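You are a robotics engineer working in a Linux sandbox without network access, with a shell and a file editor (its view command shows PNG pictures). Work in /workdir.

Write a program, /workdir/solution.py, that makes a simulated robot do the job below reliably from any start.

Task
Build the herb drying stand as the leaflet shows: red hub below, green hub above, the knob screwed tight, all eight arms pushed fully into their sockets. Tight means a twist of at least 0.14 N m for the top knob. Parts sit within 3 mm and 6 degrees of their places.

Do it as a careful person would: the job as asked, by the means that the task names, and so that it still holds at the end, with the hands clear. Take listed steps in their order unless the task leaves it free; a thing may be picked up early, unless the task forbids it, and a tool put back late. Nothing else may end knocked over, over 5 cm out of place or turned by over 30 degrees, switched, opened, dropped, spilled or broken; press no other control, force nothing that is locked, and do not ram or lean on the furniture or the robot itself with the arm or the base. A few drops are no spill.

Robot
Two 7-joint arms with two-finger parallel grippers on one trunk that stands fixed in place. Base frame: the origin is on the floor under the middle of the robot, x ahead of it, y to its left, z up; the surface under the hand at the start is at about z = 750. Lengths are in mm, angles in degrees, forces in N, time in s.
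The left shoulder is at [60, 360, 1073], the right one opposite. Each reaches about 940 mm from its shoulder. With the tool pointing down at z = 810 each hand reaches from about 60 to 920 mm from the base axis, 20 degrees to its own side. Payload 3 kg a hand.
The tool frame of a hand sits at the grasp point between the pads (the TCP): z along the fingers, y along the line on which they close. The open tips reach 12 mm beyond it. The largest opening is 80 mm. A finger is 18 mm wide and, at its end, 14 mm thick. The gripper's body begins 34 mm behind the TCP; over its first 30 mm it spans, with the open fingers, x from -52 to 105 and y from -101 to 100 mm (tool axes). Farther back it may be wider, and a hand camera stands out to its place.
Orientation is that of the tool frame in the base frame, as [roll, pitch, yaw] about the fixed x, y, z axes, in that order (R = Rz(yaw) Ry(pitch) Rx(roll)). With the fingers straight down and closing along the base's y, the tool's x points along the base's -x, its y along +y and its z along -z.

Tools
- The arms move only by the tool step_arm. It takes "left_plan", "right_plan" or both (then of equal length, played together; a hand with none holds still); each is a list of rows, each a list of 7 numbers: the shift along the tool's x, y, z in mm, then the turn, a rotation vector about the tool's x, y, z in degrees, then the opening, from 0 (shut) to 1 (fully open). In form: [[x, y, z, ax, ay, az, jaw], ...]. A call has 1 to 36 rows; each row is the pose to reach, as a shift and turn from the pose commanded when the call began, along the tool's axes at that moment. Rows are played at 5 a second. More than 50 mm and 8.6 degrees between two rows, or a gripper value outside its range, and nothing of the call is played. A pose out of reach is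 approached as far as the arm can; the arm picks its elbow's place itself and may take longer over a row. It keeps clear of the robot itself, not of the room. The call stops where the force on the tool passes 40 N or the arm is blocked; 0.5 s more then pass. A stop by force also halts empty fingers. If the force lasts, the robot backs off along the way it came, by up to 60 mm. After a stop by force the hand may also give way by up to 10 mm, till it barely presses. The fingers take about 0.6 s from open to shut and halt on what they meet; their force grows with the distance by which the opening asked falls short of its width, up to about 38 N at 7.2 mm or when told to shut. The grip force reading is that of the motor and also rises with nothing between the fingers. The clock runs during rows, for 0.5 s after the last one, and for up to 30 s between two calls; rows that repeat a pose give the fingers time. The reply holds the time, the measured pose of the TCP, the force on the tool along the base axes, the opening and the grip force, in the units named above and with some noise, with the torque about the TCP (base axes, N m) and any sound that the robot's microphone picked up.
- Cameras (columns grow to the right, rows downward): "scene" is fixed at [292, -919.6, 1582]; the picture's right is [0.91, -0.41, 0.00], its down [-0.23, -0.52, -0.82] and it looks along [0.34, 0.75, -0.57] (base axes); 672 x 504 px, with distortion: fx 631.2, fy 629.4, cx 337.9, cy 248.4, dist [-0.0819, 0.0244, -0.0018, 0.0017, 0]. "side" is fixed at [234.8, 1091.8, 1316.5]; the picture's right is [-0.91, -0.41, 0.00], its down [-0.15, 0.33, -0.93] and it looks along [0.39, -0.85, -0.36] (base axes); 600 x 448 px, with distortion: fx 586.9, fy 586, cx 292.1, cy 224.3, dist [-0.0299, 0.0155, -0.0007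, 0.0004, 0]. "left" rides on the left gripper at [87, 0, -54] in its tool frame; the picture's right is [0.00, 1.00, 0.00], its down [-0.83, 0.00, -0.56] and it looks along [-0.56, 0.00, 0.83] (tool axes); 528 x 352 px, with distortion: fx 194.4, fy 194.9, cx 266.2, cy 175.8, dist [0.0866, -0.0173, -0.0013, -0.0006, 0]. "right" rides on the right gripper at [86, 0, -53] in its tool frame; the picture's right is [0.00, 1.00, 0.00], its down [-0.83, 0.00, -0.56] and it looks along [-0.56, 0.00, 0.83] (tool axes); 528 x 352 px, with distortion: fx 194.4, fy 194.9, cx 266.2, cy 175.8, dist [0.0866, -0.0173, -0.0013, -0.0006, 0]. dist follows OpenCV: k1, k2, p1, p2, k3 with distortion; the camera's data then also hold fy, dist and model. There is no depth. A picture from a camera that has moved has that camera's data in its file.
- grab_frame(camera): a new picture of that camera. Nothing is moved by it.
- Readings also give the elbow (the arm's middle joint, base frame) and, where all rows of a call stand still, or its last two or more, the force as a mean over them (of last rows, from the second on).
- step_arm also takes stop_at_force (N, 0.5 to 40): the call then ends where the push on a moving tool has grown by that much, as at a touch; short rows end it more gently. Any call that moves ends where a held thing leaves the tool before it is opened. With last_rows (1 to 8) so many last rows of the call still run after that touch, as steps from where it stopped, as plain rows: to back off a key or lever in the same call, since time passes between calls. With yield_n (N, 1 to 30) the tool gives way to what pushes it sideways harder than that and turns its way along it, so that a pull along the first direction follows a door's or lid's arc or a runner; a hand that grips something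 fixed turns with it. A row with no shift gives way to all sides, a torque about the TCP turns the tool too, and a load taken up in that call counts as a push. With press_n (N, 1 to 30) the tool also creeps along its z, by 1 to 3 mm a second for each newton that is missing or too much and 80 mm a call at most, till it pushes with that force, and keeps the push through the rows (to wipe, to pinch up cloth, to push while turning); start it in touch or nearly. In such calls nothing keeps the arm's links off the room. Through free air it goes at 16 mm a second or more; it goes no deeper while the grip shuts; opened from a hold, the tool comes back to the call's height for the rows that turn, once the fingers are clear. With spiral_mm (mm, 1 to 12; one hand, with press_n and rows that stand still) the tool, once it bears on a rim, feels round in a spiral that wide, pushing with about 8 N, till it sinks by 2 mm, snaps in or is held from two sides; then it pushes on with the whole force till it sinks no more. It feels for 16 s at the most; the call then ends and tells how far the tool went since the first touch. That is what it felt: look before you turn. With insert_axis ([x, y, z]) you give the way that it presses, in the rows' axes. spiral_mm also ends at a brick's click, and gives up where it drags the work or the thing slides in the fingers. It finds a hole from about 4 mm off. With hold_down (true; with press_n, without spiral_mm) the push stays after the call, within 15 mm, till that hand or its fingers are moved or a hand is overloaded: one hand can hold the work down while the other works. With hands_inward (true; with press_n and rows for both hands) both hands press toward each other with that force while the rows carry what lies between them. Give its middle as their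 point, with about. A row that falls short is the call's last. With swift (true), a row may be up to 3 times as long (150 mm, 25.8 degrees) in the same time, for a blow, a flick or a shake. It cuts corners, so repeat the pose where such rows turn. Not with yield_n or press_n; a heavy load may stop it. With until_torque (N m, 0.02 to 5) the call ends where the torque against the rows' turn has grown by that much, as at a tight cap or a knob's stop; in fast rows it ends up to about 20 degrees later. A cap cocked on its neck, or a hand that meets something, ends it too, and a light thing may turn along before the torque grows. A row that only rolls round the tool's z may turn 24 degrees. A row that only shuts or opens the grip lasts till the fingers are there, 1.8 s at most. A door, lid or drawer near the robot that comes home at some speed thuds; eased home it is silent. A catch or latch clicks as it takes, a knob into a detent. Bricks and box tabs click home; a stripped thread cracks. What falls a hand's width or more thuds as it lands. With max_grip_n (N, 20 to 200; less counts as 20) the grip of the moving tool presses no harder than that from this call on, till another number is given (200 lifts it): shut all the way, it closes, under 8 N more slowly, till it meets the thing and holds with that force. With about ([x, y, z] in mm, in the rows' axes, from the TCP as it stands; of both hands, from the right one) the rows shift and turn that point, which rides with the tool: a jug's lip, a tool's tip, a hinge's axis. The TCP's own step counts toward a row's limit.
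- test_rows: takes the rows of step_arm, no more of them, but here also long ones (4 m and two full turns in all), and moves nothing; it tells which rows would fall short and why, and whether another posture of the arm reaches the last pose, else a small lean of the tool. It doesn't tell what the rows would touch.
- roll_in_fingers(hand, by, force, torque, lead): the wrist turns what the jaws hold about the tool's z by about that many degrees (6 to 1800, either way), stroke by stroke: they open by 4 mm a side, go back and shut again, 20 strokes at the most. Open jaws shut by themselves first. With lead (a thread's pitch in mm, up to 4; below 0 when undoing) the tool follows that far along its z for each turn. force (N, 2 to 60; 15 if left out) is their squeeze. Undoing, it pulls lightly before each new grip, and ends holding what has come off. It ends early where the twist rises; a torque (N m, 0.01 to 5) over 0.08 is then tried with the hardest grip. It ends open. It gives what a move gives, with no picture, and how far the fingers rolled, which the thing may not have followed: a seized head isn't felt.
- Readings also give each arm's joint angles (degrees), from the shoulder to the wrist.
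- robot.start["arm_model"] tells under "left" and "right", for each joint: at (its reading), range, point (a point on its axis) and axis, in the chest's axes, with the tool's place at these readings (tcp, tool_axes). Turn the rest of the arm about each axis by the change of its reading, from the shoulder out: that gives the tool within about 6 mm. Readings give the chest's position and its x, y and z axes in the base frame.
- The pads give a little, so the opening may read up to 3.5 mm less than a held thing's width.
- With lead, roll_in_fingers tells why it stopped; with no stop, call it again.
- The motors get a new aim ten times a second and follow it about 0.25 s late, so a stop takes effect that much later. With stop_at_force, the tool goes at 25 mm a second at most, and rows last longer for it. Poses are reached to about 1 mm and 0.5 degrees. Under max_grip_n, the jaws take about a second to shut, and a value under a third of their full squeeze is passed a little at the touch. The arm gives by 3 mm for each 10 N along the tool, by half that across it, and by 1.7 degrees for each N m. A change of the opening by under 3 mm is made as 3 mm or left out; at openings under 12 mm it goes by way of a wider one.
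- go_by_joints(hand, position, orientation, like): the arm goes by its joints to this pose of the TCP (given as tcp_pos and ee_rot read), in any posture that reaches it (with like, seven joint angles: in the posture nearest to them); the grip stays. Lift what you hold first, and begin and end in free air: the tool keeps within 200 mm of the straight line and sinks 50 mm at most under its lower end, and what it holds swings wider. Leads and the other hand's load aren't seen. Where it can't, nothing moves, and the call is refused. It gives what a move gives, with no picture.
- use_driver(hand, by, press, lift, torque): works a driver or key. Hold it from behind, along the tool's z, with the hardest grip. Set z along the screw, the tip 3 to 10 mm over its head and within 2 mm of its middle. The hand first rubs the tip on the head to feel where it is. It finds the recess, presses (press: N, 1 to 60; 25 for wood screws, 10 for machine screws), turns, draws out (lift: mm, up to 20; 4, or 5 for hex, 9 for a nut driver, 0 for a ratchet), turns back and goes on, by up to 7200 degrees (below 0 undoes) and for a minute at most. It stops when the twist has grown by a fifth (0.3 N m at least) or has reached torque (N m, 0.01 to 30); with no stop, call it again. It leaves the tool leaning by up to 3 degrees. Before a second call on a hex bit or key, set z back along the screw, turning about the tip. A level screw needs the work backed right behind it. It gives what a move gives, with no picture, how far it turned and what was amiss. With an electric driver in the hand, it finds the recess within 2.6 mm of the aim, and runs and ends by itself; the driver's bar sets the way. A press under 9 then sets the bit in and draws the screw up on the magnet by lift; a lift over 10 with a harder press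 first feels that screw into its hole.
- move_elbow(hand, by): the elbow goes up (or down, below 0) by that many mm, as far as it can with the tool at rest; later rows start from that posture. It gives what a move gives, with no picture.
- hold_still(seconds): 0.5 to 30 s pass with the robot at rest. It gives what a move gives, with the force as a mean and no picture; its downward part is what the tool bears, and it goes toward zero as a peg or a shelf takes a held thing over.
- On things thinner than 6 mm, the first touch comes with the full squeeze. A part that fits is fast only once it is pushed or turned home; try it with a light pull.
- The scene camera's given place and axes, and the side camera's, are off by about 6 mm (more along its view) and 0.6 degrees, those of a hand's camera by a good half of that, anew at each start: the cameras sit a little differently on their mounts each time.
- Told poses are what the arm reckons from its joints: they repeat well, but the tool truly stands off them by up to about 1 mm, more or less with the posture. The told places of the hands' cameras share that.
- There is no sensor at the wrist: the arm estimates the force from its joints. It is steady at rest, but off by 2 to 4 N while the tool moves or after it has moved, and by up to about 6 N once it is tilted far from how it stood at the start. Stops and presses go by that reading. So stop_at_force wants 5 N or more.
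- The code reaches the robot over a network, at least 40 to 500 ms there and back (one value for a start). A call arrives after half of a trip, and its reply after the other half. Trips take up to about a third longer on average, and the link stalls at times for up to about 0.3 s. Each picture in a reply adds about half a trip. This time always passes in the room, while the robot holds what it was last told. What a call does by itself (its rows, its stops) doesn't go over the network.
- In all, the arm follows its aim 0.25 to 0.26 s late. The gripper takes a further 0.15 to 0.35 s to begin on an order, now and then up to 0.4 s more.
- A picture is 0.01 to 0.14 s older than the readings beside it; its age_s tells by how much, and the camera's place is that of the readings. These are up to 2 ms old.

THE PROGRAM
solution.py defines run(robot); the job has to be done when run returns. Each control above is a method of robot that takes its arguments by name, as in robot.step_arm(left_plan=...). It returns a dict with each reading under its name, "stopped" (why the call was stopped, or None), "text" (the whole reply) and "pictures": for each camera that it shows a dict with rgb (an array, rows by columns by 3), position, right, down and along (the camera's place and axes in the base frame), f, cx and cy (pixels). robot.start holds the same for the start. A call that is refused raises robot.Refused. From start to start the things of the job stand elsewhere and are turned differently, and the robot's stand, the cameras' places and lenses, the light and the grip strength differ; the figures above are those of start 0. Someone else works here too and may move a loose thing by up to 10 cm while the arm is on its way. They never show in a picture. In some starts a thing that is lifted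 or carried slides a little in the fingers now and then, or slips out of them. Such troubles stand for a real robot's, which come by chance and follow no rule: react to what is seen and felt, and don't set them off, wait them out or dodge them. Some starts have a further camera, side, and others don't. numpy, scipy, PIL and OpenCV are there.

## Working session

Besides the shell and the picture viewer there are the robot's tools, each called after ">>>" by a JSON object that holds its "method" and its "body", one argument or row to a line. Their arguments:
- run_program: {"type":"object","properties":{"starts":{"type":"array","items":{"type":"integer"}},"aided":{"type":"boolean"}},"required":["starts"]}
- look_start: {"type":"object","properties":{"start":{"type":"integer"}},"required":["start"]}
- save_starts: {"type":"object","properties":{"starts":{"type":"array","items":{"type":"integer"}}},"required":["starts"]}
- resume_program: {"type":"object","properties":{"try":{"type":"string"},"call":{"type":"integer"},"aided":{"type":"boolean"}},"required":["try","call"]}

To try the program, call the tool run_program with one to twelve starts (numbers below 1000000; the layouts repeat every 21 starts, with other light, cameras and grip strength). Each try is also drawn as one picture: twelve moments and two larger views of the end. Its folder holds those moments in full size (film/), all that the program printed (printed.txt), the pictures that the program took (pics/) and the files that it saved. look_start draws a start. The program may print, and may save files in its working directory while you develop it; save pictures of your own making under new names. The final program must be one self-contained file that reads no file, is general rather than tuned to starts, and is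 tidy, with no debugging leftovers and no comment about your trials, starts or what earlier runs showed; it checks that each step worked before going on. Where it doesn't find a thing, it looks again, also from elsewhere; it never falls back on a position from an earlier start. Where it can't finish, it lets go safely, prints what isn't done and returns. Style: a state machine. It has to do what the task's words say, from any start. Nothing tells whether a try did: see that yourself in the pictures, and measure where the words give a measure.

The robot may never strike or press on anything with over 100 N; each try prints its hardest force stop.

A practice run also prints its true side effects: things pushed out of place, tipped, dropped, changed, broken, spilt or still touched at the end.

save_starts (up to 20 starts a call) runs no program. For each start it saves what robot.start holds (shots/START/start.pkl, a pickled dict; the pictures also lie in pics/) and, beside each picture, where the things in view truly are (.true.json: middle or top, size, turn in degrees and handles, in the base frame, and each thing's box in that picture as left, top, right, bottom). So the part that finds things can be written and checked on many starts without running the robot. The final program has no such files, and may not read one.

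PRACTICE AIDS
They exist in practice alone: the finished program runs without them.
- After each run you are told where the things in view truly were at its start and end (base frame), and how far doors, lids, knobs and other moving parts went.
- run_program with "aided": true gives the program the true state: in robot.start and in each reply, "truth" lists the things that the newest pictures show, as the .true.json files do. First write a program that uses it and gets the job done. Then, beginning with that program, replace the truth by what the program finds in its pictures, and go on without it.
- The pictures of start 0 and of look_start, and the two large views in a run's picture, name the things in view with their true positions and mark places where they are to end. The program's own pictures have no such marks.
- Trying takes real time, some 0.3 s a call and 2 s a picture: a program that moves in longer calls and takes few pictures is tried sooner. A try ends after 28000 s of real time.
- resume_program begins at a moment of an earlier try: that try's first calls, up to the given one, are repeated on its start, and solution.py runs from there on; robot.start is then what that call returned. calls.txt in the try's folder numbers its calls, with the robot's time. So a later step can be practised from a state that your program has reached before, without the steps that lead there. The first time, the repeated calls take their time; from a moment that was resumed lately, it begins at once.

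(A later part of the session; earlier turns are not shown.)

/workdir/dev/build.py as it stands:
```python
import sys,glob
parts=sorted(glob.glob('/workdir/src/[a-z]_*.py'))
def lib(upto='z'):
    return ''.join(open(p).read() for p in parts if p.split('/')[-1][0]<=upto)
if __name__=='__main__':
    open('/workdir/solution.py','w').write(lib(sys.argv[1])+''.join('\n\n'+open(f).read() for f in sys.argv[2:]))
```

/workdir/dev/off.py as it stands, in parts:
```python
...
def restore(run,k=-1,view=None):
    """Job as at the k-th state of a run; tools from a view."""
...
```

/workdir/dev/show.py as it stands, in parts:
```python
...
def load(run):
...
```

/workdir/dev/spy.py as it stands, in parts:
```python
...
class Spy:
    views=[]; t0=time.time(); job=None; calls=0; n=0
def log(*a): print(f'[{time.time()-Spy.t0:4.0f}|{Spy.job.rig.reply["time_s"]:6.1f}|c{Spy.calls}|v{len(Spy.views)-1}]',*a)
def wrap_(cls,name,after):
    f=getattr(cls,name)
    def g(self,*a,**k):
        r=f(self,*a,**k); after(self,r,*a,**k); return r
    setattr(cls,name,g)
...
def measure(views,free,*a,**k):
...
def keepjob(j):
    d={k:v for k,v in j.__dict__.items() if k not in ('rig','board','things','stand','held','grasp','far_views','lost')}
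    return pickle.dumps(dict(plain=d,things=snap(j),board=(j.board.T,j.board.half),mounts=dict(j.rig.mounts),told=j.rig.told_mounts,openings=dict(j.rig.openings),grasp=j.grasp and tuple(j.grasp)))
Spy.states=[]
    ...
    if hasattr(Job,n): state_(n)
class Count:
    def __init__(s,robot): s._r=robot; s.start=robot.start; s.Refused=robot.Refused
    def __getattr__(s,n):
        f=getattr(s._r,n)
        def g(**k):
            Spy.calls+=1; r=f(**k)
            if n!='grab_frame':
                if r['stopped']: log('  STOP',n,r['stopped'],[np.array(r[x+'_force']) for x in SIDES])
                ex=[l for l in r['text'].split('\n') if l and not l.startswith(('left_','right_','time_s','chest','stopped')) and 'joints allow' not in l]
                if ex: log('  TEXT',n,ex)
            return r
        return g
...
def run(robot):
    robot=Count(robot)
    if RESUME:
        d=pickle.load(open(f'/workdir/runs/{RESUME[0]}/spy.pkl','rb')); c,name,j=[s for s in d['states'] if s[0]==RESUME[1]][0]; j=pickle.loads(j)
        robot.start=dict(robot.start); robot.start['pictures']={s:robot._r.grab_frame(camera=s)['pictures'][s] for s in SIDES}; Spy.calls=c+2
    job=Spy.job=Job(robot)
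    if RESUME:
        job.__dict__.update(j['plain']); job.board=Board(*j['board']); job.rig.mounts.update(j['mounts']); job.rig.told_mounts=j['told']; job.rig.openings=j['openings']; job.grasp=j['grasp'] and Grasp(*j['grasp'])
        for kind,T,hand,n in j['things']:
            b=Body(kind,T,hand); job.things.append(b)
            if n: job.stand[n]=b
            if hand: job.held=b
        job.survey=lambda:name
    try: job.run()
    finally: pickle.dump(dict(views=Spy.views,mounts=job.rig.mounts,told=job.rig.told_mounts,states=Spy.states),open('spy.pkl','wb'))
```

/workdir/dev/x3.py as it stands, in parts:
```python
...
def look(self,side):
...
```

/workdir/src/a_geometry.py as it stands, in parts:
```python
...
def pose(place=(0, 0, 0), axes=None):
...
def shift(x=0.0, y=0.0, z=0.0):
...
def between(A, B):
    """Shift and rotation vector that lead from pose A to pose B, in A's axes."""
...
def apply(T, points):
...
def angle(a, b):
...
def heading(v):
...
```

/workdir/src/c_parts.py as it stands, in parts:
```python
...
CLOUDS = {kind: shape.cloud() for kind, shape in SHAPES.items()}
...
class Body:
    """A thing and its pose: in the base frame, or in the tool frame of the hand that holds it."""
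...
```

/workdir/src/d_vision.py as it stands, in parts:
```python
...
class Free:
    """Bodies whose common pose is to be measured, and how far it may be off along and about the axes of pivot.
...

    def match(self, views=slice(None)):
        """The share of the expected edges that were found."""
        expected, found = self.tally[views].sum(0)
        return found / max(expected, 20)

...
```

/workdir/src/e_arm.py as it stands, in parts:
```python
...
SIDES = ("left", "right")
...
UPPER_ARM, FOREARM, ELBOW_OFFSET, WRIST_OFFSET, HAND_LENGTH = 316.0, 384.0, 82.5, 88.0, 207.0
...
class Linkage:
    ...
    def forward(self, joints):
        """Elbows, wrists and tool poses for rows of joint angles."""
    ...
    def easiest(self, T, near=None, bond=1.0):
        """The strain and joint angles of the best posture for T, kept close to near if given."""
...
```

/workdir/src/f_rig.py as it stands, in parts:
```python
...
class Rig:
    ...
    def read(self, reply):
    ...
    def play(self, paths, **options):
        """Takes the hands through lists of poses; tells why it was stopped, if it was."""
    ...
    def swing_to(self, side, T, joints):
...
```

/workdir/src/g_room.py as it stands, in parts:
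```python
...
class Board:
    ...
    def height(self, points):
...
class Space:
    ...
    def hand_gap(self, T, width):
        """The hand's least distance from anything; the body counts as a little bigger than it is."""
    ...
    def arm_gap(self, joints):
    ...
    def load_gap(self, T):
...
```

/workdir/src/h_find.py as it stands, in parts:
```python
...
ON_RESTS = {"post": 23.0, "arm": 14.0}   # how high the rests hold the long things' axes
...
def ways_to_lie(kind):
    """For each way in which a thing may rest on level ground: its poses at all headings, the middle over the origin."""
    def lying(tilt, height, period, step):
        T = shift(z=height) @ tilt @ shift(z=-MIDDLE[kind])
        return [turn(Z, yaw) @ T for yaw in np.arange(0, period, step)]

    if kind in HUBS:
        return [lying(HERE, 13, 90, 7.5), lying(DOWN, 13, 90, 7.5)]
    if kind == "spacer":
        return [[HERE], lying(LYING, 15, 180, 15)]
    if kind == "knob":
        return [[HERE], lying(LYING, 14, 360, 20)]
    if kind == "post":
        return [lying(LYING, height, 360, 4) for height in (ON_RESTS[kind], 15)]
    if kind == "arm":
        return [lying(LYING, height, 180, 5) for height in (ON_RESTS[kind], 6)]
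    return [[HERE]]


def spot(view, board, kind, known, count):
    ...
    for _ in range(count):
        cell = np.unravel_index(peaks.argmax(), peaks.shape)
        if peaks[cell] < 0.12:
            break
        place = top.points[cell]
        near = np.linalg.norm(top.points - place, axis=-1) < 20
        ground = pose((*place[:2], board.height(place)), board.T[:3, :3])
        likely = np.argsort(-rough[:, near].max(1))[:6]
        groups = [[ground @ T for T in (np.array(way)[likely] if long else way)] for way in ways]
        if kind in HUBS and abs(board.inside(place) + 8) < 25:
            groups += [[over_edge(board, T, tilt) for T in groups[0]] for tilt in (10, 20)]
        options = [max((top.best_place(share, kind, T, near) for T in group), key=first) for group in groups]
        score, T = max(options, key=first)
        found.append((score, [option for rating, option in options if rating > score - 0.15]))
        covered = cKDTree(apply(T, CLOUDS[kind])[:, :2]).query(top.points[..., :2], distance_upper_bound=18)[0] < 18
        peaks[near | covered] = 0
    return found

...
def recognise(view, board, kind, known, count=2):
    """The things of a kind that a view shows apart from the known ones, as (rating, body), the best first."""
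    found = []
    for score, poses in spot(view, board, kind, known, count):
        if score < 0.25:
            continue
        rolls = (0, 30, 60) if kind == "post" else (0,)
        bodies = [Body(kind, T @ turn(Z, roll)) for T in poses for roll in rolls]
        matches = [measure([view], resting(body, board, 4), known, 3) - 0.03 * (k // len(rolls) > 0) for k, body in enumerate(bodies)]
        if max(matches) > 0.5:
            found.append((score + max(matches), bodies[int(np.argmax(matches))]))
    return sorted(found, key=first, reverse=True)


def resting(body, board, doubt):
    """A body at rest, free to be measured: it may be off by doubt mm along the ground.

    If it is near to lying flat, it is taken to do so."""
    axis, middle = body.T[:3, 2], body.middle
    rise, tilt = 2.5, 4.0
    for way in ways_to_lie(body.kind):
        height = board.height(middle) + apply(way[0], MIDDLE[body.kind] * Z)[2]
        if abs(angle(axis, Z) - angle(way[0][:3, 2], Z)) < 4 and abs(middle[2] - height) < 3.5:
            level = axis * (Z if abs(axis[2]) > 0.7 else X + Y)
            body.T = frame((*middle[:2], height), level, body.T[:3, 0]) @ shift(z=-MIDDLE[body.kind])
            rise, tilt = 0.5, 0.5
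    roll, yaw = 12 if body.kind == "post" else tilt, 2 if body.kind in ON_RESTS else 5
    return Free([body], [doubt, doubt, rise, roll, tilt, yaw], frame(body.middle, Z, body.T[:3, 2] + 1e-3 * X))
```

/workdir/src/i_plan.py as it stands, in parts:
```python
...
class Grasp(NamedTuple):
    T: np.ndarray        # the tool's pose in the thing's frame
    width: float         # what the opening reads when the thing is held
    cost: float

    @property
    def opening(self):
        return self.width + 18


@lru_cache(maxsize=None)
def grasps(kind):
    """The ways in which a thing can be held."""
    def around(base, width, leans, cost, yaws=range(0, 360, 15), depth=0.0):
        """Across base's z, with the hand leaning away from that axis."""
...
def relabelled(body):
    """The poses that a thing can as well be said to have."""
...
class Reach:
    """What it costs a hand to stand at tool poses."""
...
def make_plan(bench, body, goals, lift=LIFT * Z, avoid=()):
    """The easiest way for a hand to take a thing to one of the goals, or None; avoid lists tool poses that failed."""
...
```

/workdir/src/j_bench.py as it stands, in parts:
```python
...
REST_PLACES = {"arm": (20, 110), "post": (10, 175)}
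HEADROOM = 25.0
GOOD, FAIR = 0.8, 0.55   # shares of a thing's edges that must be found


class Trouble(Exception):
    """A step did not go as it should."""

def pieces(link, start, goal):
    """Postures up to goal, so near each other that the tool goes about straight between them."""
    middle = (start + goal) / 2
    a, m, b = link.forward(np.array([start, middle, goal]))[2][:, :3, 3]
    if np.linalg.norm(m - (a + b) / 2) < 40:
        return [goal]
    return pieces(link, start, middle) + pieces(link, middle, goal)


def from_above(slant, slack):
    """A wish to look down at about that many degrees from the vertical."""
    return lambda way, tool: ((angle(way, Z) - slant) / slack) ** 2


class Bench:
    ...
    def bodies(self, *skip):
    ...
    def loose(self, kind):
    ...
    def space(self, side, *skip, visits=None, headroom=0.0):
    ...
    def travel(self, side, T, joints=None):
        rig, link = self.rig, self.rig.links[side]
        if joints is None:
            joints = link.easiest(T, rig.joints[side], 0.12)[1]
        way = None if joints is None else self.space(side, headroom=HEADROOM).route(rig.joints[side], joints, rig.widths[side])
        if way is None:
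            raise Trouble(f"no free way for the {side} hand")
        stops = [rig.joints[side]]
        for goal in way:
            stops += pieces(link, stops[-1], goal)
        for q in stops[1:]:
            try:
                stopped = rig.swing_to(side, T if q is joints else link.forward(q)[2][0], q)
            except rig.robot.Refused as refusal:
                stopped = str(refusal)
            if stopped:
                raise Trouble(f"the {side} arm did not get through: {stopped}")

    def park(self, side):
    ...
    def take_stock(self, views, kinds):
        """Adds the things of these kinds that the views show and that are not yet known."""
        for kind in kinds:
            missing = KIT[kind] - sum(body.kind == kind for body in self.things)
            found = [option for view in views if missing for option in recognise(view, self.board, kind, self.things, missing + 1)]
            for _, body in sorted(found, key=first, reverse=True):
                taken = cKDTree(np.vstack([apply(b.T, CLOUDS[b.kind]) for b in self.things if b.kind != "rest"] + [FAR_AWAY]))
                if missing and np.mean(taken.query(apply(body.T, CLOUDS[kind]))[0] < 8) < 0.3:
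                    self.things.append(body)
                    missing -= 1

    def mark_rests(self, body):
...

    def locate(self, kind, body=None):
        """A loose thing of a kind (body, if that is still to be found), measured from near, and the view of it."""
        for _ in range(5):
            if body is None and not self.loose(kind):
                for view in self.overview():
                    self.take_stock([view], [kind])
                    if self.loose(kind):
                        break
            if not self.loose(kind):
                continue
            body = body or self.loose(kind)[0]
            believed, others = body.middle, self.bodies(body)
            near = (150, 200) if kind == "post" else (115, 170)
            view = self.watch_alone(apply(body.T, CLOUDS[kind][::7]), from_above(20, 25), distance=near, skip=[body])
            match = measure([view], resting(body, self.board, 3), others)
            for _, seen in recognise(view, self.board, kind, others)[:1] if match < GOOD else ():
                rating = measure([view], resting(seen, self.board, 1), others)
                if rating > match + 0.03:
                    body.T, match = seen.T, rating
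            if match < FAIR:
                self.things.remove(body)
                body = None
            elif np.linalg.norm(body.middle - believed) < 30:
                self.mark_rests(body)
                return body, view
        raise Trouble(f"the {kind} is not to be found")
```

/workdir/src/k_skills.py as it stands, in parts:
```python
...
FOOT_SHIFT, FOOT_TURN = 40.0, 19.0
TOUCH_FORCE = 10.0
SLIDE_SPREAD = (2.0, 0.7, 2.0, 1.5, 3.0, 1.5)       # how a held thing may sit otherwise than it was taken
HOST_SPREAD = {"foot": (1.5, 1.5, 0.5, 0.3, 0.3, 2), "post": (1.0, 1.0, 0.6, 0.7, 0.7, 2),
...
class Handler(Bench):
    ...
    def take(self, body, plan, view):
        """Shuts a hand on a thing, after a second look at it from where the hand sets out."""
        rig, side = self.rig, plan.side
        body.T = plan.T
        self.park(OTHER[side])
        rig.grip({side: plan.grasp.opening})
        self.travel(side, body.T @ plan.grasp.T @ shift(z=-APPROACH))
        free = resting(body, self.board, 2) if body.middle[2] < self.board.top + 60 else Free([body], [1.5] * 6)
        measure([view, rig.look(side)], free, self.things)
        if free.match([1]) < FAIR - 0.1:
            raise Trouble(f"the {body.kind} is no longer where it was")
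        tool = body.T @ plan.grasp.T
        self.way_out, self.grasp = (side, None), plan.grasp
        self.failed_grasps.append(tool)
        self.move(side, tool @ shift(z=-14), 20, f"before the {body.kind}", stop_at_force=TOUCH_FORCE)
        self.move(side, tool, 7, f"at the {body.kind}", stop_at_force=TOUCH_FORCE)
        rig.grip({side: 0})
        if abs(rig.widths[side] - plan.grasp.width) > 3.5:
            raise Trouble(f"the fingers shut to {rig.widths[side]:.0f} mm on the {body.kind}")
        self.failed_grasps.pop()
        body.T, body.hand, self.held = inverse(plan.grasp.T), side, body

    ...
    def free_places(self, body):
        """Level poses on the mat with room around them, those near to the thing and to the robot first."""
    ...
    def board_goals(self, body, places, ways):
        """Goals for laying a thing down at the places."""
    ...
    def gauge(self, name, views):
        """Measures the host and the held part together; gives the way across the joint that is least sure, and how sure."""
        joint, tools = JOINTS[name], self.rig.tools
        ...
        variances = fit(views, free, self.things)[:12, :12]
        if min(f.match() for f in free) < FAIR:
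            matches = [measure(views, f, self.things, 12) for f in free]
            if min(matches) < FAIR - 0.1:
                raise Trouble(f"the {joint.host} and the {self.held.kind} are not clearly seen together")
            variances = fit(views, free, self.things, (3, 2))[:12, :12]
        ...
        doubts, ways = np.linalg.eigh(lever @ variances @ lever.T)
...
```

```bash
cd /workdir && cat > /tmp/q.py <<'EOF'
import sys; sys.path.insert(0,'/workdir/dev')
from off import *
job,d=restore('018_start5',-1,18); rig=job.rig; link=rig.links['left']
q0=np.array([36.1,63.4,-31.4,56.2,21.5,52.9,103.1]); q1=np.array([45.26,52.82,-4.38,72.74,-116.6,48.42,-45.5])
sp=job.space('left',headroom=HEADROOM)
for f in np.arange(0,1.01,.1):
    q=q0+(q1-q0)*f; e,w,t=link.forward(q); t=t[0]; P=t@job.held.T
    print(round(f,1),t[:3,3],'post ends',P[:3,3],apply(P,221*Z),'cam',apply(t,(108,0,-54)),'gaps',round(sp.hand_gap(t,22)),round(sp.arm_gap(q)),round(sp.load_gap(t)))
import json,glob
for f in glob.glob('shots/5/pics/*.true.json'):
    for t in json.load(open(f))['things']:
        if 'leaflet' in t['name']: print(t)
EOF
python3 /tmp/q.py
```

```text
0.0 [849.52 112.1  892.09] post ends [848.81 200.56 891.32] [849.9  -20.44 891.62] cam [837.3   -0.11 934.98] gaps 50 218 92
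0.1 [841.35 108.1  889.28] post ends [872.56 188.32 909.7 ] [793.98 -11.44 857.17] cam [788.88   0.48 904.95] gaps 50 208 72
0.2 [835.07 100.33 890.32] post ends [893.33 156.45 926.13] [747.42  17.43 835.44] cam [747.4   17.47 884.95] gaps 50 200 53
0.3 [830.22  87.88 894.69] post ends [905.59 109.01 935.93] [717.37  57.75 832.06] cam [718.69  44.13 879.64] gaps 50 192 50
0.4 [826.05  70.06 901.75] post ends [905.56  52.89 936.55] [707.49  97.4  849.2 ] cam [705.8   70.69 890.86] gaps 50 189 66
0.5 [821.54  46.44 910.86] post ends [892.27  -3.85 928.03] [716.61 123.19 885.12] cam [707.84  86.57 917.25] gaps 50 188 97
0.6 [815.48  16.92 921.35] post ends [867.81 -53.9  912.84] [738.51 124.02 934.39] cam [719.86  82.8  954.48] gaps 50 175 116
0.7 [806.56 -18.2  932.6 ] post ends [836.63 -92.56 895.26] [763.16  93.61 989.  ] cam [733.84  54.35 996.08] gaps 50 168 103
0.8 [793.47 -58.27 944.06] post ends [ 804.21 -118.8   880.43] [ 779.08   32.22 1039.81] cam [ 740.6     1.5  1034.67] gaps 50 154 90
0.9 [ 775.04 -102.26  955.21] post ends [ 775.27 -135.5   873.22] [ 776.27  -53.18 1078.31] cam [ 732.19  -70.07 1063.41] gaps 50 144 86
1.0 [ 750.3  -148.79  965.64] post ends [ 752.06 -148.4   877.19] [ 749.02 -150.49 1098.16] cam [ 704.16 -150.56 1077.21] gaps 50 140 93
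```

```bash
cd /workdir && cat > dev/x4.py <<'EOF'
np.set_printoptions(precision=1,suppress=True,linewidth=220)
def run(robot):
    robot.start=dict(robot.start); robot.start['pictures']={s:robot.grab_frame(camera=s)['pictures'][s] for s in SIDES}
    rig=Rig(robot); rig.openings['left']=0; link=rig.links['left']; q0=rig.joints['left']; print(q0)
    q1=np.array([45.26,52.82,-4.38,72.74,-116.6,48.42,-45.5])
    def go(q,name):
        T=link.forward(q)[2][0]
        try: s=rig.swing_to('left',T,q); print(name,'ok',s,rig.joints['left']-q,rig.reply['time_s']); return True
        except robot.Refused as e: print(name,'refused',e); return False
    def up(q,o): return link.easiest(shift(*o)@link.forward(q)[2][0],q,6)[1]
    qm=(q0+q1)/2
    for o in ((0,0,40),(0,0,100),(-80,0,0),(-80,0,100)):
        if go(up(q0,o),f'up{o}'):
            go(up(qm,o),'  mid'); go(up(q0,o),'  back')
    go(q0,'home')
    go(q0+(q1-q0)*.3,'.3'); go(q0+(q1-q0)*.4,'.4'); go(q0+(q1-q0)*.5,'.5');go(q0+(q1-q0)*.7,'.7'); go(q0,'home')
    path=list(link.forward(np.linspace(rig.joints['left'],q1,40))[2][1:])
    print(rig.play({'left':path}),rig.joints['left']-q1,between(path[-1],rig.tools['left']),rig.reply['time_s'])
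    go(q1,'settle')
EOF
python3 dev/build.py f dev/x4.py
```

```text
(no output)
```

>>> {"method": "resume_program", "body": {
  "try": "018_start5",
  "call": 66
}}

```text
start 5: the program ran to its end; ended at 201 s after 23 calls; force stops 0; side effects: ht post is still touched; picture: runs/020_start5/film.png
truly, at the start (base frame, mm): herb stand post middle [850.0, 91.0, 782.0], turned 157.0 degrees; hub spacer middle [616.0, -152.0, 774.0], turned 54.0 degrees; drying arm middle [770.0, 95.0, 773.0], turned 0.0 degrees; drying arm middle [724.0, 95.0, 773.0], turned 0.0 degrees; drying arm middle [678.0, 95.0, 773.0], turned 0.0 degrees; drying arm middle [632.0, 95.0, 773.0], turned 0.0 degrees; red hub middle [838.0, -300.0, 772.0], turned -45.0 degrees; drying arm middle [770.0, -395.0, 773.0], turned 0.0 degrees; drying arm middle [724.0, -395.0, 773.0], turned 0.0 degrees; drying arm middle [678.0, -395.0, 773.0], turned 0.0 degrees; drying arm middle [632.0, -395.0, 773.0], turned 0.0 degrees; green hub middle [908.0, -440.0, 767.0], turned 16.0 degrees; top knob middle [679.0, -287.0, 775.0], turned 159.0 degrees; herb stand work board middle [740.0, -150.0, 765.0], turned -90.0 degrees
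truly, at the end (base frame, mm): herb stand post middle [751.0, -150.0, 987.0], turned -16.0 degrees; hub spacer middle [616.0, -152.0, 774.0], turned 54.0 degrees; drying arm middle [770.0, 95.0, 773.0], turned 0.0 degrees; drying arm middle [724.0, 95.0, 773.0], turned 0.0 degrees; drying arm middle [678.0, 95.0, 773.0], turned 0.0 degrees; drying arm middle [632.0, 95.0, 773.0], turned 0.0 degrees; red hub middle [838.0, -300.0, 772.0], turned -45.0 degrees; drying arm middle [770.0, -395.0, 773.0], turned 0.0 degrees; drying arm middle [724.0, -395.0, 773.0], turned 0.0 degrees; drying arm middle [678.0, -395.0, 773.0], turned 0.0 degrees; drying arm middle [632.0, -395.0, 773.0], turned 0.0 degrees; green hub middle [908.0, -440.0, 767.0], turned 16.0 degrees; top knob middle [679.0, -287.0, 775.0], turned 159.0 degrees; herb stand foot middle [752.0, -149.0, 773.0], turned -105.0 degrees; herb stand work board middle [740.0, -150.0, 765.0], turned -90.0 degrees; herb stand leaflet middle [1038.0, -69.0, 883.0], turned -97.0 degrees
[ 36.1  63.4 -31.4  56.2  21.5  52.9 103.1]
up(0, 0, 40) ok None [ 0.1 -0.3  0.2  0.7 -0.2 -0.5  0. ] 164.5
  mid refused it found no way there; nothing moved
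  back ok None [ 0.1 -0.4  0.2  0.7 -0.2 -0.5  0. ] 165.3
up(0, 0, 100) ok None [-0.4 -0.3  0.9  0.4 -1.  -0.5  0.4] 166.9
  mid refused it found no way there; nothing moved
  back ok None [-0.4 -0.4  0.9  0.4 -1.  -0.5  0.4] 167.7
up(-80, 0, 0) ok None [-1.2 -0.7  1.5  0.2 -1.9 -0.6  1.1] 169.5
  mid ok None [ 0.2  0.1 -0.2 -0.   0.5 -0.1 -0.1] 172.5
  back ok None [-0.3 -0.2  0.5  0.  -0.8 -0.3  0.5] 175.4
up(-80, 0, 100) ok None [ 0.2 -0.  -0.   0.2 -0.2 -0.1  0.2] 176.4
  mid ok None [-0.1  0.1  0.1 -0.3  0.   0.3  0.1] 179.5
  back ok None [-0.7 -0.3  1.   0.1 -0.9 -0.2  0.6] 182.6
home ok None [-0.7 -0.4  1.6  0.2 -1.6 -0.6  0.4] 184.4
.3 ok None [ 0.2  0.1 -0.3 -0.1  0.1  0.  -0. ] 186.4
.4 ok None [ 0.2 -0.1 -0.4  0.2  0.3 -0.2  0.3] 187.5
.5 ok None [ 0.  -0.1 -0.   0.2 -0.1 -0.2  0.1] 188.6
.7 ok None [ 0.3  0.1 -0.6  0.   0.5 -0.4  0. ] 190.3
home refused it found no way there; nothing moved
None [ 11.7   2.7 -18.6  -1.1  11.2  -7.7   2.7] [-0.1  0.7  0.   0.2 -0.1  0.1] 199.3
settle ok None [ 0.7  0.3 -1.  -0.4  0.9 -0.3 -0.2] 200.6
```

```bash
cd /workdir && python3 - <<'EOF'
import re
def sub(f,a,b):
    s=open(f).read(); assert s.count(a)==1,(f,a,s.count(a)); open(f,'w').write(s.replace(a,b))

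# travel fallback
sub('src/j_bench.py','''def pieces(link, start, goal):
    """Postures up to goal, so near each other that the tool goes about straight between them."""
    middle = (start + goal) / 2
    a, m, b = link.forward(np.array([start, middle, goal]))[2][:, :3, 3]
    if np.linalg.norm(m - (a + b) / 2) < 40:
        return [goal]
    return pieces(link, start, middle) + pieces(link, middle, goal)


''','')
sub('src/j_bench.py','''        stops = [rig.joints[side]]
        for goal in way:
            stops += pieces(link, stops[-1], goal)
        for q in stops[1:]:
            try:
                stopped = rig.swing_to(side, T if q is joints else link.forward(q)[2][0], q)
            except rig.robot.Refused as refusal:
                stopped = str(refusal)
            if stopped:
                raise Trouble(f"the {side} arm did not get through: {stopped}")
''','''        for start, goal in zip([rig.joints[side]] + way, way):
            self.swing(side, start, goal, T if goal is joints else link.forward(goal)[2][0])

    def swing(self, side, start, goal, T):
        """Goes from posture to posture, in parts that keep the tool near a straight line and that the robot accepts."""
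        rig, middle = self.rig, (start + goal) / 2
        A, M, B = rig.links[side].forward(np.array([start, middle, goal]))[2]
        stopped = None
        whole = np.linalg.norm((M - (A + B) / 2)[:3, 3]) < 40
        if whole:
            try:
                stopped = rig.swing_to(side, T, goal)
            except rig.robot.Refused:
                whole = np.abs(goal - start).max() < 15
                stopped = whole and rig.go({side: T}, 15, stop_at_force=2 * TOUCH_FORCE)
        if stopped:
            raise Trouble(f"the {side} arm did not get through: {stopped}")
        if not whole:
            self.swing(side, start, middle, M)
            self.swing(side, middle, goal, T)
''')
sub('src/j_bench.py','HEADROOM = 25.0\n','HEADROOM = 25.0\nTOUCH_FORCE = 10.0\n')
sub('src/k_skills.py','TOUCH_FORCE = 10.0\n','')

# tip grasps
sub('src/i_plan.py','''    if kind == "spacer":
        return around(shift(z=20), 29.4, range(0, 76, 15), lambda lean: (lean / 70) ** 2)
    if kind == "knob":
        return around(shift(z=18), 27.9, range(0, 76, 15), lambda lean: (lean / 50) ** 2)
''','''    if kind in ("spacer", "knob"):
        base, width = (shift(z=20), 29.4) if kind == "spacer" else (shift(z=18), 27.9)
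        return (around(base, width, range(0, 76, 15), lambda lean: (lean / 55) ** 2)
                + around(base, width, range(37, 60, 7), lambda lean: 5.0, range(0, 360, 10), depth=7))
''')

# gauge
sub('src/k_skills.py','''        if min(f.match() for f in free) < FAIR:
            matches = [measure(views, f, self.things, 12) for f in free]
            if min(matches) < FAIR - 0.1:
''','''        poor = [f for f in free if f.in_view and f.match() < FAIR]
        if poor:
            if min(measure(views, f, self.things, 12) for f in poor) < FAIR - 0.1:
''')
sub('src/d_vision.py','''    def match(self, views=slice(None)):''','''    @property
    def in_view(self):
        return self.tally[:, 0].sum() >= 30

    def match(self, views=slice(None)):''')

# heights of long things
sub('src/h_find.py','''        matches = [measure([view], resting(body, board, 4), known, 3) - 0.03 * (k // len(rolls) > 0) for k, body in enumerate(bodies)]
''','''        matches = [measure([view], resting(body, board, 4), known, 3) - 0.03 * (k >= len(rolls)) for k, body in enumerate(bodies)]
''')
sub('src/h_find.py','''        groups = [[ground @ T for T in (np.array(way)[likely] if long else way)] for way in ways]
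''','''        groups = [ground @ np.array(ways[0])[likely]] if long else [ground @ np.array(way) for way in ways]
''')
sub('src/h_find.py','''def resting(body, board, doubt):''','''def other_heights(view, board, body):
    """The poses in which a long thing would look about the same, lying on its rests or on the ground."""
    eye, middle = view.eye[:3, 3], body.middle
    heights = [board.height(middle) + way[0][2, 3] for way in ways_to_lie(body.kind) if body.kind in ON_RESTS]
    return [pose((middle - eye) * (z - middle[2]) / (middle[2] - eye[2])) @ body.T for z in heights if abs(z - middle[2]) > 3]


def resting(body, board, doubt):''')
sub('src/j_bench.py','''                taken = cKDTree(np.vstack([apply(b.T, CLOUDS[b.kind]) for b in self.things if b.kind != "rest"] + [FAR_AWAY]))
                if missing and np.mean(taken.query(apply(body.T, CLOUDS[kind]))[0] < 8) < 0.3:
                    self.things.append(body)
                    missing -= 1
''','''                if missing and vacant(body, self.things):
                    self.things.append(body)
                    missing -= 1
''')
sub('src/j_bench.py','''def from_above(slant, slack):''','''def vacant(body, others):
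    """Whether a body's place is not already that of another."""
    taken = cKDTree(np.vstack([apply(b.T, CLOUDS[b.kind]) for b in others if b.kind != "rest"] + [FAR_AWAY]))
    return np.mean(taken.query(apply(body.T, CLOUDS[body.kind]))[0] < 8) < 0.3


def from_above(slant, slack):''')
sub('src/j_bench.py','''            match = measure([view], resting(body, self.board, 3), others)
            for _, seen in recognise(view, self.board, kind, others)[:1] if match < GOOD else ():
                rating = measure([view], resting(seen, self.board, 1), others)
                if rating > match + 0.03:
                    body.T, match = seen.T, rating
            if match < FAIR:
''','''            match = measure([view], resting(body, self.board, 3), others)
            if match < GOOD or kind == "arm":
                seen = [b.T for _, b in recognise(view, self.board, kind, others) if vacant(b, others)]
                match = self.prefer(view, body, match, seen[:1])
            if self.prefer(view, body, match, other_heights(view, self.board, body)) < FAIR:
''')
sub('src/j_bench.py','''    def locate(self, kind, body=None):''','''    def prefer(self, view, body, match, poses):
        """Gives a body one of the poses if that fits the view better than its own; tells the match."""
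        for T in poses:
            rival = Body(body.kind, T)
            rating = measure([view], resting(rival, self.board, 1.5), self.bodies(body))
            if rating > match + 0.02:
                body.T, match = rival.T, rating
        return match

    def locate(self, kind, body=None):''')
sub('src/k_skills.py','''        free = resting(body, self.board, 2) if body.middle[2] < self.board.top + 60 else Free([body], [1.5] * 6)
        measure([view, rig.look(side)], free, self.things)
''','''        free = Free([body], (2, 2, 2, 1.5, 1.5, 3))
        measure([view, rig.look(side)], free, self.things)
''')
sub('dev/spy.py',"grasp=j.grasp and tuple(j.grasp)))","grasp=j.grasp and tuple(j.grasp),tools=j.rig.tools,joints=j.rig.joints,widths=j.rig.widths))")
sub('dev/spy.py',"    try: job.run()\n    finally: pickle","    try: job.run()\n    except Trouble: pass\n    except Exception:\n        import traceback; log(traceback.format_exc()); print('CRASH',traceback.format_exc()[-600:])\n    finally: pickle")
sub('dev/spy.py',"*a)\ndef wrap_","*a,file=Spy.f,flush=True)\ndef wrap_")
sub('dev/spy.py',"calls=0; n=0","calls=0; n=0; f=open('log.txt','w')")
sub('dev/spy.py',"class Count:","import builtins\ndef print(*a,**k):\n    if 'file' not in k: log('PRINT',*a)\n    builtins.print(*a,**k)\nclass Count:")
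EOF
cat > /tmp/q.py <<'EOF'
import sys; sys.path.insert(0,'/workdir/dev')
from off import *
job,d=restore('018_start7',-1,16)
k=job.loose('knob')[0]; k.T=[T for kind,T,h,n in d['views'][16][6] if kind=='knob'][0]
goals=job.board_goals(k,job.free_places(k),ways_to_lie('knob')[0][:1]); p=make_plan(job,k,goals); print(p and (p.cost,p.side,p.T@p.grasp.T,p.goal.T[:3,3]))
if p: print(job.rig.links[p.side].easiest(p.T@p.grasp.T))
EOF
python3 /tmp/q.py
```

```text
None
```

```bash
cd /workdir && cat > /tmp/q.py <<'EOF'
import sys; sys.path.insert(0,'/workdir/dev')
from off import *
job,d=restore('018_start7',-1,16)
k=job.loose('knob')[0]; k.T=[T for kind,T,h,n in d['views'][16][6] if kind=='knob'][0]
for side in SIDES[:1]:
    sp=job.space(side,visits=[]); R=Reach(sp)
    rows=[]
    for T in relabelled(k):
        for g in grasps('knob'):
            tool=T@g.T
            s,j=sp.link.easiest(tool)
            if j is not None: rows.append((round(s,1),round(angle(-tool[:3,2],Z)),round(heading(tool[:3,2])),round(sp.hand_gap(tool,g.opening),1),round(sp.arm_gap(j)),round(R(tool,g.opening)[0],1),round(np.linalg.norm(apply(tool,-HAND_LENGTH*Z)-sp.link.shoulder)),*j.round()))
    print(side,*[tuple(map(float,r)) for r in sorted(rows)[:25]],sep='\n')
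print(job.rig.robot.start['arm_model']['left'])
EOF
python3 /tmp/q.py
```

```text
left
(2.7, 44.0, -20.0, -37.5, 40.0, inf, 759.0, 17.0, 84.0, 2.0, 43.0, 1.0, 9.0, -4.0)
(2.7, 44.0, -20.0, 0.7, 40.0, inf, 759.0, 17.0, 84.0, 2.0, 43.0, 1.0, 9.0, -184.0)
(2.7, 51.0, -20.0, -50.5, 14.0, inf, 746.0, 17.0, 86.0, 3.0, 44.0, 1.0, -0.0, -5.0)
(2.7, 51.0, -20.0, -7.7, 14.0, inf, 746.0, 17.0, 86.0, 3.0, 44.0, -1.0, -0.0, -184.0)
(2.9, 44.0, -10.0, -37.5, 44.0, inf, 761.0, 22.0, 84.0, -9.0, 42.0, -6.0, 11.0, 20.0)
(2.9, 44.0, -10.0, 0.7, 44.0, inf, 761.0, 22.0, 84.0, -9.0, 42.0, -6.0, 11.0, -160.0)
(2.9, 51.0, -30.0, -50.5, 26.0, inf, 750.0, 10.0, 86.0, 20.0, 44.0, 8.0, 3.0, -35.0)
(2.9, 51.0, -10.0, -50.5, 21.0, inf, 748.0, 24.0, 86.0, -16.0, 44.0, -6.0, 1.0, 26.0)
(2.9, 51.0, -10.0, -7.7, 21.0, inf, 748.0, 24.0, 86.0, -16.0, 44.0, -6.0, 1.0, -154.0)
(3.1, 44.0, -30.0, -37.5, 46.0, inf, 762.0, 13.0, 85.0, 13.0, 41.0, 6.0, 12.0, -26.0)
(3.4, 51.0, 0.0, -50.5, 37.0, inf, 756.0, 28.0, 86.0, -26.0, 42.0, -17.0, 8.0, 54.0)
(3.4, 51.0, 0.0, -7.7, 37.0, inf, 756.0, 28.0, 86.0, -26.0, 42.0, -17.0, 8.0, -126.0)
(3.6, 51.0, -40.0, -50.5, 42.0, inf, 759.0, 7.0, 87.0, 27.0, 41.0, 20.0, 11.0, -59.0)
(3.9, 44.0, 0.0, -37.5, 54.0, inf, 768.0, 26.0, 86.0, -18.0, 39.0, -10.0, 17.0, 40.0)
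(3.9, 44.0, 0.0, -2.3, 54.0, inf, 768.0, 26.0, 86.0, -18.0, 39.0, -10.0, 17.0, -140.0)
(4.2, 44.0, -30.0, -0.8, 42.0, inf, 762.0, 7.0, 87.0, 25.0, 41.0, -18.0, 13.0, -194.0)
(4.2, 58.0, -40.0, -62.5, 30.0, inf, 751.0, 4.0, 90.0, 40.0, 42.0, 24.0, 5.0, -76.0)
(4.2, 58.0, -30.0, -62.5, 9.0, inf, 741.0, 7.0, 91.0, 33.0, 42.0, 6.0, -4.0, -46.0)
(4.2, 58.0, 0.0, -62.5, 20.0, inf, 747.0, 32.0, 90.0, -40.0, 42.0, -20.0, 2.0, 70.0)
(4.2, 58.0, 0.0, -15.9, 20.0, inf, 747.0, 32.0, 90.0, -40.0, 42.0, -20.0, 2.0, -110.0)
(4.3, 58.0, -10.0, -62.5, 0.0, inf, 739.0, 27.0, 91.0, -27.0, 41.0, -3.0, -6.0, 36.0)
(4.3, 58.0, -10.0, -15.9, 0.0, inf, 739.0, 27.0, 91.0, -27.0, 41.0, -3.0, -6.0, -144.0)
(4.4, 44.0, -40.0, -37.5, 55.0, inf, 771.0, 10.0, 87.0, 19.0, 37.0, 13.0, 19.0, -46.0)
(4.4, 51.0, -30.0, -7.7, 16.0, inf, 750.0, 5.0, 89.0, 29.0, 42.0, -22.0, 4.0, -196.0)
(4.4, 58.0, -40.0, -15.9, 30.0, inf, 751.0, 7.0, 88.0, 32.0, 39.0, 40.0, 8.0, 97.0)
{'at': [5.21, -5.41, 3.03, 129.25, 0.34, 56.16, 8.02], 'range': [[-164.0, 164.0], [-99.0, 99.0], [-164.0, 164.0], [6.0, 174.0], [-164.0, 164.0], [-33.0, 179.0], [-209.0, 119.0]], 'point': [[60.0, 360.0, 0.0], [60.0, 360.0, 0.0], [30.3, 362.7, 314.6], [111.6, 350.9, 322.4], [472.8, 299.5, 177.0], [472.8, 299.5, 177.0], [560.0, 287.2, 70.0]], 'axis': [[0.0, 0.0, -1.0], [0.0908, 0.9959, 0.0], [0.094, -0.0086, -0.9955], [0.143, 0.9897, 0.005], [-0.8224, 0.116, 0.5569], [0.1397, 0.9902, 0.0], [0.0, 0.0, 1.0]], 'slides': [False, False, False, False, False, False, False], 'tcp': [560.0, 287.2, -30.0], 'tool_axes': [[-1.0, 0.0003, 0.0], [0.0003, 1.0, 0.0], [0.0, 0.0, -1.0]]}
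```

```bash
cd /workdir && python3 - <<'EOF'
def sub(f,a,b):
    s=open(f).read(); assert s.count(a)==1,(f,a,s.count(a)); open(f,'w').write(s.replace(a,b))
sub('src/i_plan.py',"around(base, width, range(37, 60, 7), lambda lean: 5.0, range(0, 360, 10), depth=7))",
 "around(base @ shift(z=2), width, range(39, 52, 3), lambda lean: 5.0, range(0, 360, 10), depth=5.5))")
EOF
cat > /tmp/q.py <<'EOF'
import sys; sys.path.insert(0,'/workdir/dev')
from off import *
job,d=restore('018_start7',-1,16)
k=job.loose('knob')[0]; k.T=[T for kind,T,h,n in d['views'][16][6] if kind=='knob'][0]
goals=job.board_goals(k,job.free_places(k),ways_to_lie('knob')[0][:1]); p=make_plan(job,k,goals); print(p and (p.cost,p.side,p.T@p.grasp.T,p.goal.T[:3,3]))
if p: print(job.rig.links[p.side].easiest(p.T@p.grasp.T))
EOF
python3 /tmp/q.py; python3 dev/build.py z dev/spy.py
```

```text
(np.float64(9.282949368266731), 'left', array([[  0.7 ,  -0.33,   0.63, 905.08],
       [ -0.25,  -0.94,  -0.22,  85.07],
       [  0.67,   0.  ,  -0.74, 774.43],
       [  0.  ,   0.  ,   0.  ,   1.  ]]), array([695.61, 156.23, 760.  ]))
(np.float64(3.2734743383342284), array([  17.58,   84.53,    1.21,   40.27,    1.41,   13.25, -183.5 ]))
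```

>>> {"method": "run_program", "body": {
  "starts": [13,7,5,1]
}}

```text
start 13: the program ran to its end; ended at 386 s after 209 calls; force stops 0; side effects: none; picture: runs/021_start13/film.png
truly, at the start (base frame, mm): herb stand post middle [850.0, 241.0, 782.0], turned 147.0 degrees; hub spacer middle [655.0, 40.0, 774.0], turned -90.0 degrees; drying arm middle [770.0, 245.0, 773.0], turned 0.0 degrees; drying arm middle [724.0, 245.0, 773.0], turned 0.0 degrees; drying arm middle [678.0, 245.0, 773.0], turned 0.0 degrees; drying arm middle [632.0, 245.0, 773.0], turned 0.0 degrees; red hub middle [635.0, -114.0, 772.0], turned 85.0 degrees; drying arm middle [770.0, -245.0, 773.0], turned 0.0 degrees; drying arm middle [724.0, -245.0, 773.0], turned 0.0 degrees; drying arm middle [678.0, -245.0, 773.0], turned 0.0 degrees; drying arm middle [632.0, -245.0, 773.0], turned 0.0 degrees; green hub middle [752.0, -367.0, 772.0], turned 161.0 degrees; top knob middle [719.0, -149.0, 775.0], turned 85.0 degrees; herb stand work board middle [740.0, 0.0, 765.0], turned -90.0 degrees; herb stand foot middle [790.0, 0.0, 773.0], turned -90.0 degrees
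truly, at the end (base frame, mm): herb stand post middle [755.0, -12.0, 876.0], turned -75.0 degrees; hub spacer middle [754.0, -12.0, 933.0], turned -90.0 degrees; drying arm middle [770.0, 245.0, 773.0], turned 0.0 degrees; drying arm middle [724.0, 245.0, 773.0], turned 0.0 degrees; drying arm middle [678.0, 245.0, 773.0], turned 0.0 degrees; drying arm middle [632.0, 245.0, 773.0], turned 0.0 degrees; red hub middle [755.0, -12.0, 905.0], turned 104.0 degrees; drying arm middle [770.0, -245.0, 773.0], turned 0.0 degrees; drying arm middle [724.0, -245.0, 773.0], turned 0.0 degrees; drying arm middle [678.0, -245.0, 773.0], turned 0.0 degrees; drying arm middle [632.0, -245.0, 773.0], turned 0.0 degrees; green hub middle [755.0, -13.0, 961.0], turned 104.0 degrees; top knob middle [719.0, -149.0, 775.0], turned 85.0 degrees; herb stand foot middle [755.0, -12.0, 773.0], turned -75.0 degrees; herb stand work board middle [740.0, 0.0, 765.0], turned -90.0 degrees; herb stand leaflet middle [1092.0, 49.0, 883.0], turned -101.0 degrees
truly, parts that move: kitchen scale tare button slides from 0 (shut) to 2 (open) mm: -0 at the start, -0 to -0 on the way, -0 at the end
post: in place
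red: in place
spacer: in place
put_in: the green is not seen in its place (match 0.31, -2.2 mm out)

start 7: the program ran to its end; ended at 148 s after 49 calls; force stops 0; side effects: none; picture: runs/021_start7/film.png
truly, at the start (base frame, mm): herb stand post middle [850.0, 291.0, 782.0], turned 155.0 degrees; hub spacer middle [638.0, 70.0, 774.0], turned -172.0 degrees; drying arm middle [770.0, 295.0, 773.0], turned 0.0 degrees; drying arm middle [724.0, 295.0, 773.0], turned 0.0 degrees; drying arm middle [678.0, 295.0, 773.0], turned 0.0 degrees; drying arm middle [632.0, 295.0, 773.0], turned 0.0 degrees; red hub middle [658.0, -23.0, 772.0], turned 117.0 degrees; drying arm middle [770.0, -195.0, 773.0], turned 0.0 degrees; drying arm middle [724.0, -195.0, 773.0], turned 0.0 degrees; drying arm middle [678.0, -195.0, 773.0], turned 0.0 degrees; drying arm middle [632.0, -195.0, 773.0], turned 0.0 degrees; green hub middle [837.0, -295.0, 772.0], turned 29.0 degrees; top knob middle [908.0, 85.0, 766.0], turned 142.0 degrees; herb stand work board middle [740.0, 50.0, 765.0], turned -90.0 degrees; herb stand foot middle [790.0, 50.0, 773.0], turned -90.0 degrees
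truly, at the end (base frame, mm): herb stand post middle [850.0, 291.0, 782.0], turned 119.0 degrees; hub spacer middle [638.0, 70.0, 774.0], turned -171.0 degrees; drying arm middle [770.0, 295.0, 773.0], turned 0.0 degrees; drying arm middle [724.0, 295.0, 773.0], turned 0.0 degrees; drying arm middle [678.0, 295.0, 773.0], turned 0.0 degrees; drying arm middle [632.0, 295.0, 773.0], turned 0.0 degrees; red hub middle [658.0, -23.0, 772.0], turned 117.0 degrees; drying arm middle [770.0, -195.0, 773.0], turned 0.0 degrees; drying arm middle [724.0, -195.0, 773.0], turned 0.0 degrees; drying arm middle [678.0, -195.0, 773.0], turned 0.0 degrees; drying arm middle [632.0, -195.0, 773.0], turned 0.0 degrees; green hub middle [837.0, -295.0, 772.0], turned 29.0 degrees; top knob middle [908.0, 85.0, 766.0], turned 142.0 degrees; herb stand foot middle [751.0, 51.0, 773.0], turned -70.0 degrees; herb stand work board middle [740.0, 50.0, 765.0], turned -90.0 degrees; herb stand leaflet middle [1078.0, 160.0, 883.0], turned -81.0 degrees
truly, parts that move: kitchen scale tare button slides from 0 (shut) to 2 (open) mm: -0 at the start, -0 to -0 on the way, -0 at the end
gather: the knob lies where no hand can take it

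start 5: the program ran to its end; ended at 169 s after 74 calls; force stops 0; side effects: ht post is still touched; picture: runs/021_start5/film.png
truly, at the start (base frame, mm): herb stand post middle [850.0, 91.0, 782.0], turned 157.0 degrees; hub spacer middle [616.0, -152.0, 774.0], turned 54.0 degrees; drying arm middle [770.0, 95.0, 773.0], turned 0.0 degrees; drying arm middle [724.0, 95.0, 773.0], turned 0.0 degrees; drying arm middle [678.0, 95.0, 773.0], turned 0.0 degrees; drying arm middle [632.0, 95.0, 773.0], turned 0.0 degrees; red hub middle [838.0, -300.0, 772.0], turned -45.0 degrees; drying arm middle [770.0, -395.0, 773.0], turned 0.0 degrees; drying arm middle [724.0, -395.0, 773.0], turned 0.0 degrees; drying arm middle [678.0, -395.0, 773.0], turned 0.0 degrees; drying arm middle [632.0, -395.0, 773.0], turned 0.0 degrees; green hub middle [908.0, -440.0, 767.0], turned 16.0 degrees; top knob middle [679.0, -287.0, 775.0], turned 159.0 degrees; herb stand work board middle [740.0, -150.0, 765.0], turned -90.0 degrees
truly, at the end (base frame, mm): herb stand post middle [751.0, -149.0, 906.0], turned -16.0 degrees; hub spacer middle [616.0, -152.0, 774.0], turned 54.0 degrees; drying arm middle [770.0, 95.0, 773.0], turned 0.0 degrees; drying arm middle [724.0, 95.0, 773.0], turned 0.0 degrees; drying arm middle [678.0, 95.0, 773.0], turned 0.0 degrees; drying arm middle [632.0, 95.0, 773.0], turned 0.0 degrees; red hub middle [838.0, -300.0, 772.0], turned -45.0 degrees; drying arm middle [770.0, -395.0, 773.0], turned 0.0 degrees; drying arm middle [724.0, -395.0, 773.0], turned 0.0 degrees; drying arm middle [678.0, -395.0, 773.0], turned 0.0 degrees; drying arm middle [632.0, -395.0, 773.0], turned 0.0 degrees; green hub middle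 [908.0, -440.0, 767.0], turned 16.0 degrees; top knob middle [679.0, -287.0, 775.0], turned 159.0 degrees; herb stand foot middle [753.0, -152.0, 773.0], turned -105.0 degrees; herb stand work board middle [740.0, -150.0, 765.0], turned -90.0 degrees; herb stand leaflet middle [1038.0, -69.0, 883.0], turned -97.0 degrees
put_in: no place for the right hand to look from

start 1: the program ran to its end; ended at 225 s after 112 calls; force stops 0; side effects: ht hub red is still touched; picture: runs/021_start1/film.png
truly, at the start (base frame, mm): herb stand post middle [850.0, 191.0, 782.0], turned 160.0 degrees; hub spacer middle [645.0, -20.0, 774.0], turned -124.0 degrees; drying arm middle [770.0, 195.0, 773.0], turned 0.0 degrees; drying arm middle [724.0, 195.0, 773.0], turned 0.0 degrees; drying arm middle [678.0, 195.0, 773.0], turned 0.0 degrees; drying arm middle [632.0, 195.0, 773.0], turned 0.0 degrees; red hub middle [739.0, -167.0, 772.0], turned 87.0 degrees; drying arm middle [770.0, -295.0, 773.0], turned 0.0 degrees; drying arm middle [724.0, -295.0, 773.0], turned 0.0 degrees; drying arm middle [678.0, -295.0, 773.0], turned 0.0 degrees; drying arm middle [632.0, -295.0, 773.0], turned 0.0 degrees; green hub middle [901.0, -289.0, 769.0], turned 2.0 degrees; top knob middle [826.0, -144.0, 775.0], turned -149.0 degrees; herb stand work board middle [740.0, -50.0, 765.0], turned -90.0 degrees; herb stand foot middle [790.0, -50.0, 773.0], turned -90.0 degrees
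truly, at the end (base frame, mm): herb stand post middle [751.0, -50.0, 876.0], turned -76.0 degrees; hub spacer middle [645.0, -20.0, 774.0], turned -124.0 degrees; drying arm middle [770.0, 195.0, 773.0], turned 0.0 degrees; drying arm middle [724.0, 195.0, 773.0], turned 0.0 degrees; drying arm middle [678.0, 195.0, 773.0], turned 0.0 degrees; drying arm middle [632.0, 195.0, 773.0], turned 0.0 degrees; red hub middle [752.0, -50.0, 1006.0], turned 108.0 degrees; drying arm middle [770.0, -295.0, 773.0], turned 0.0 degrees; drying arm middle [724.0, -295.0, 773.0], turned 0.0 degrees; drying arm middle [678.0, -295.0, 773.0], turned 0.0 degrees; drying arm middle [632.0, -295.0, 773.0], turned 0.0 degrees; green hub middle [901.0, -289.0, 768.0], turned 2.0 degrees; top knob middle [826.0, -144.0, 775.0], turned -149.0 degrees; herb stand foot middle [751.0, -50.0, 773.0], turned -75.0 degrees; herb stand work board middle [740.0, -50.0, 765.0], turned -90.0 degrees; herb stand leaflet middle [1076.0, -11.0, 883.0], turned -86.0 degrees
post: in place
put_in: no place for the left hand to look from
```

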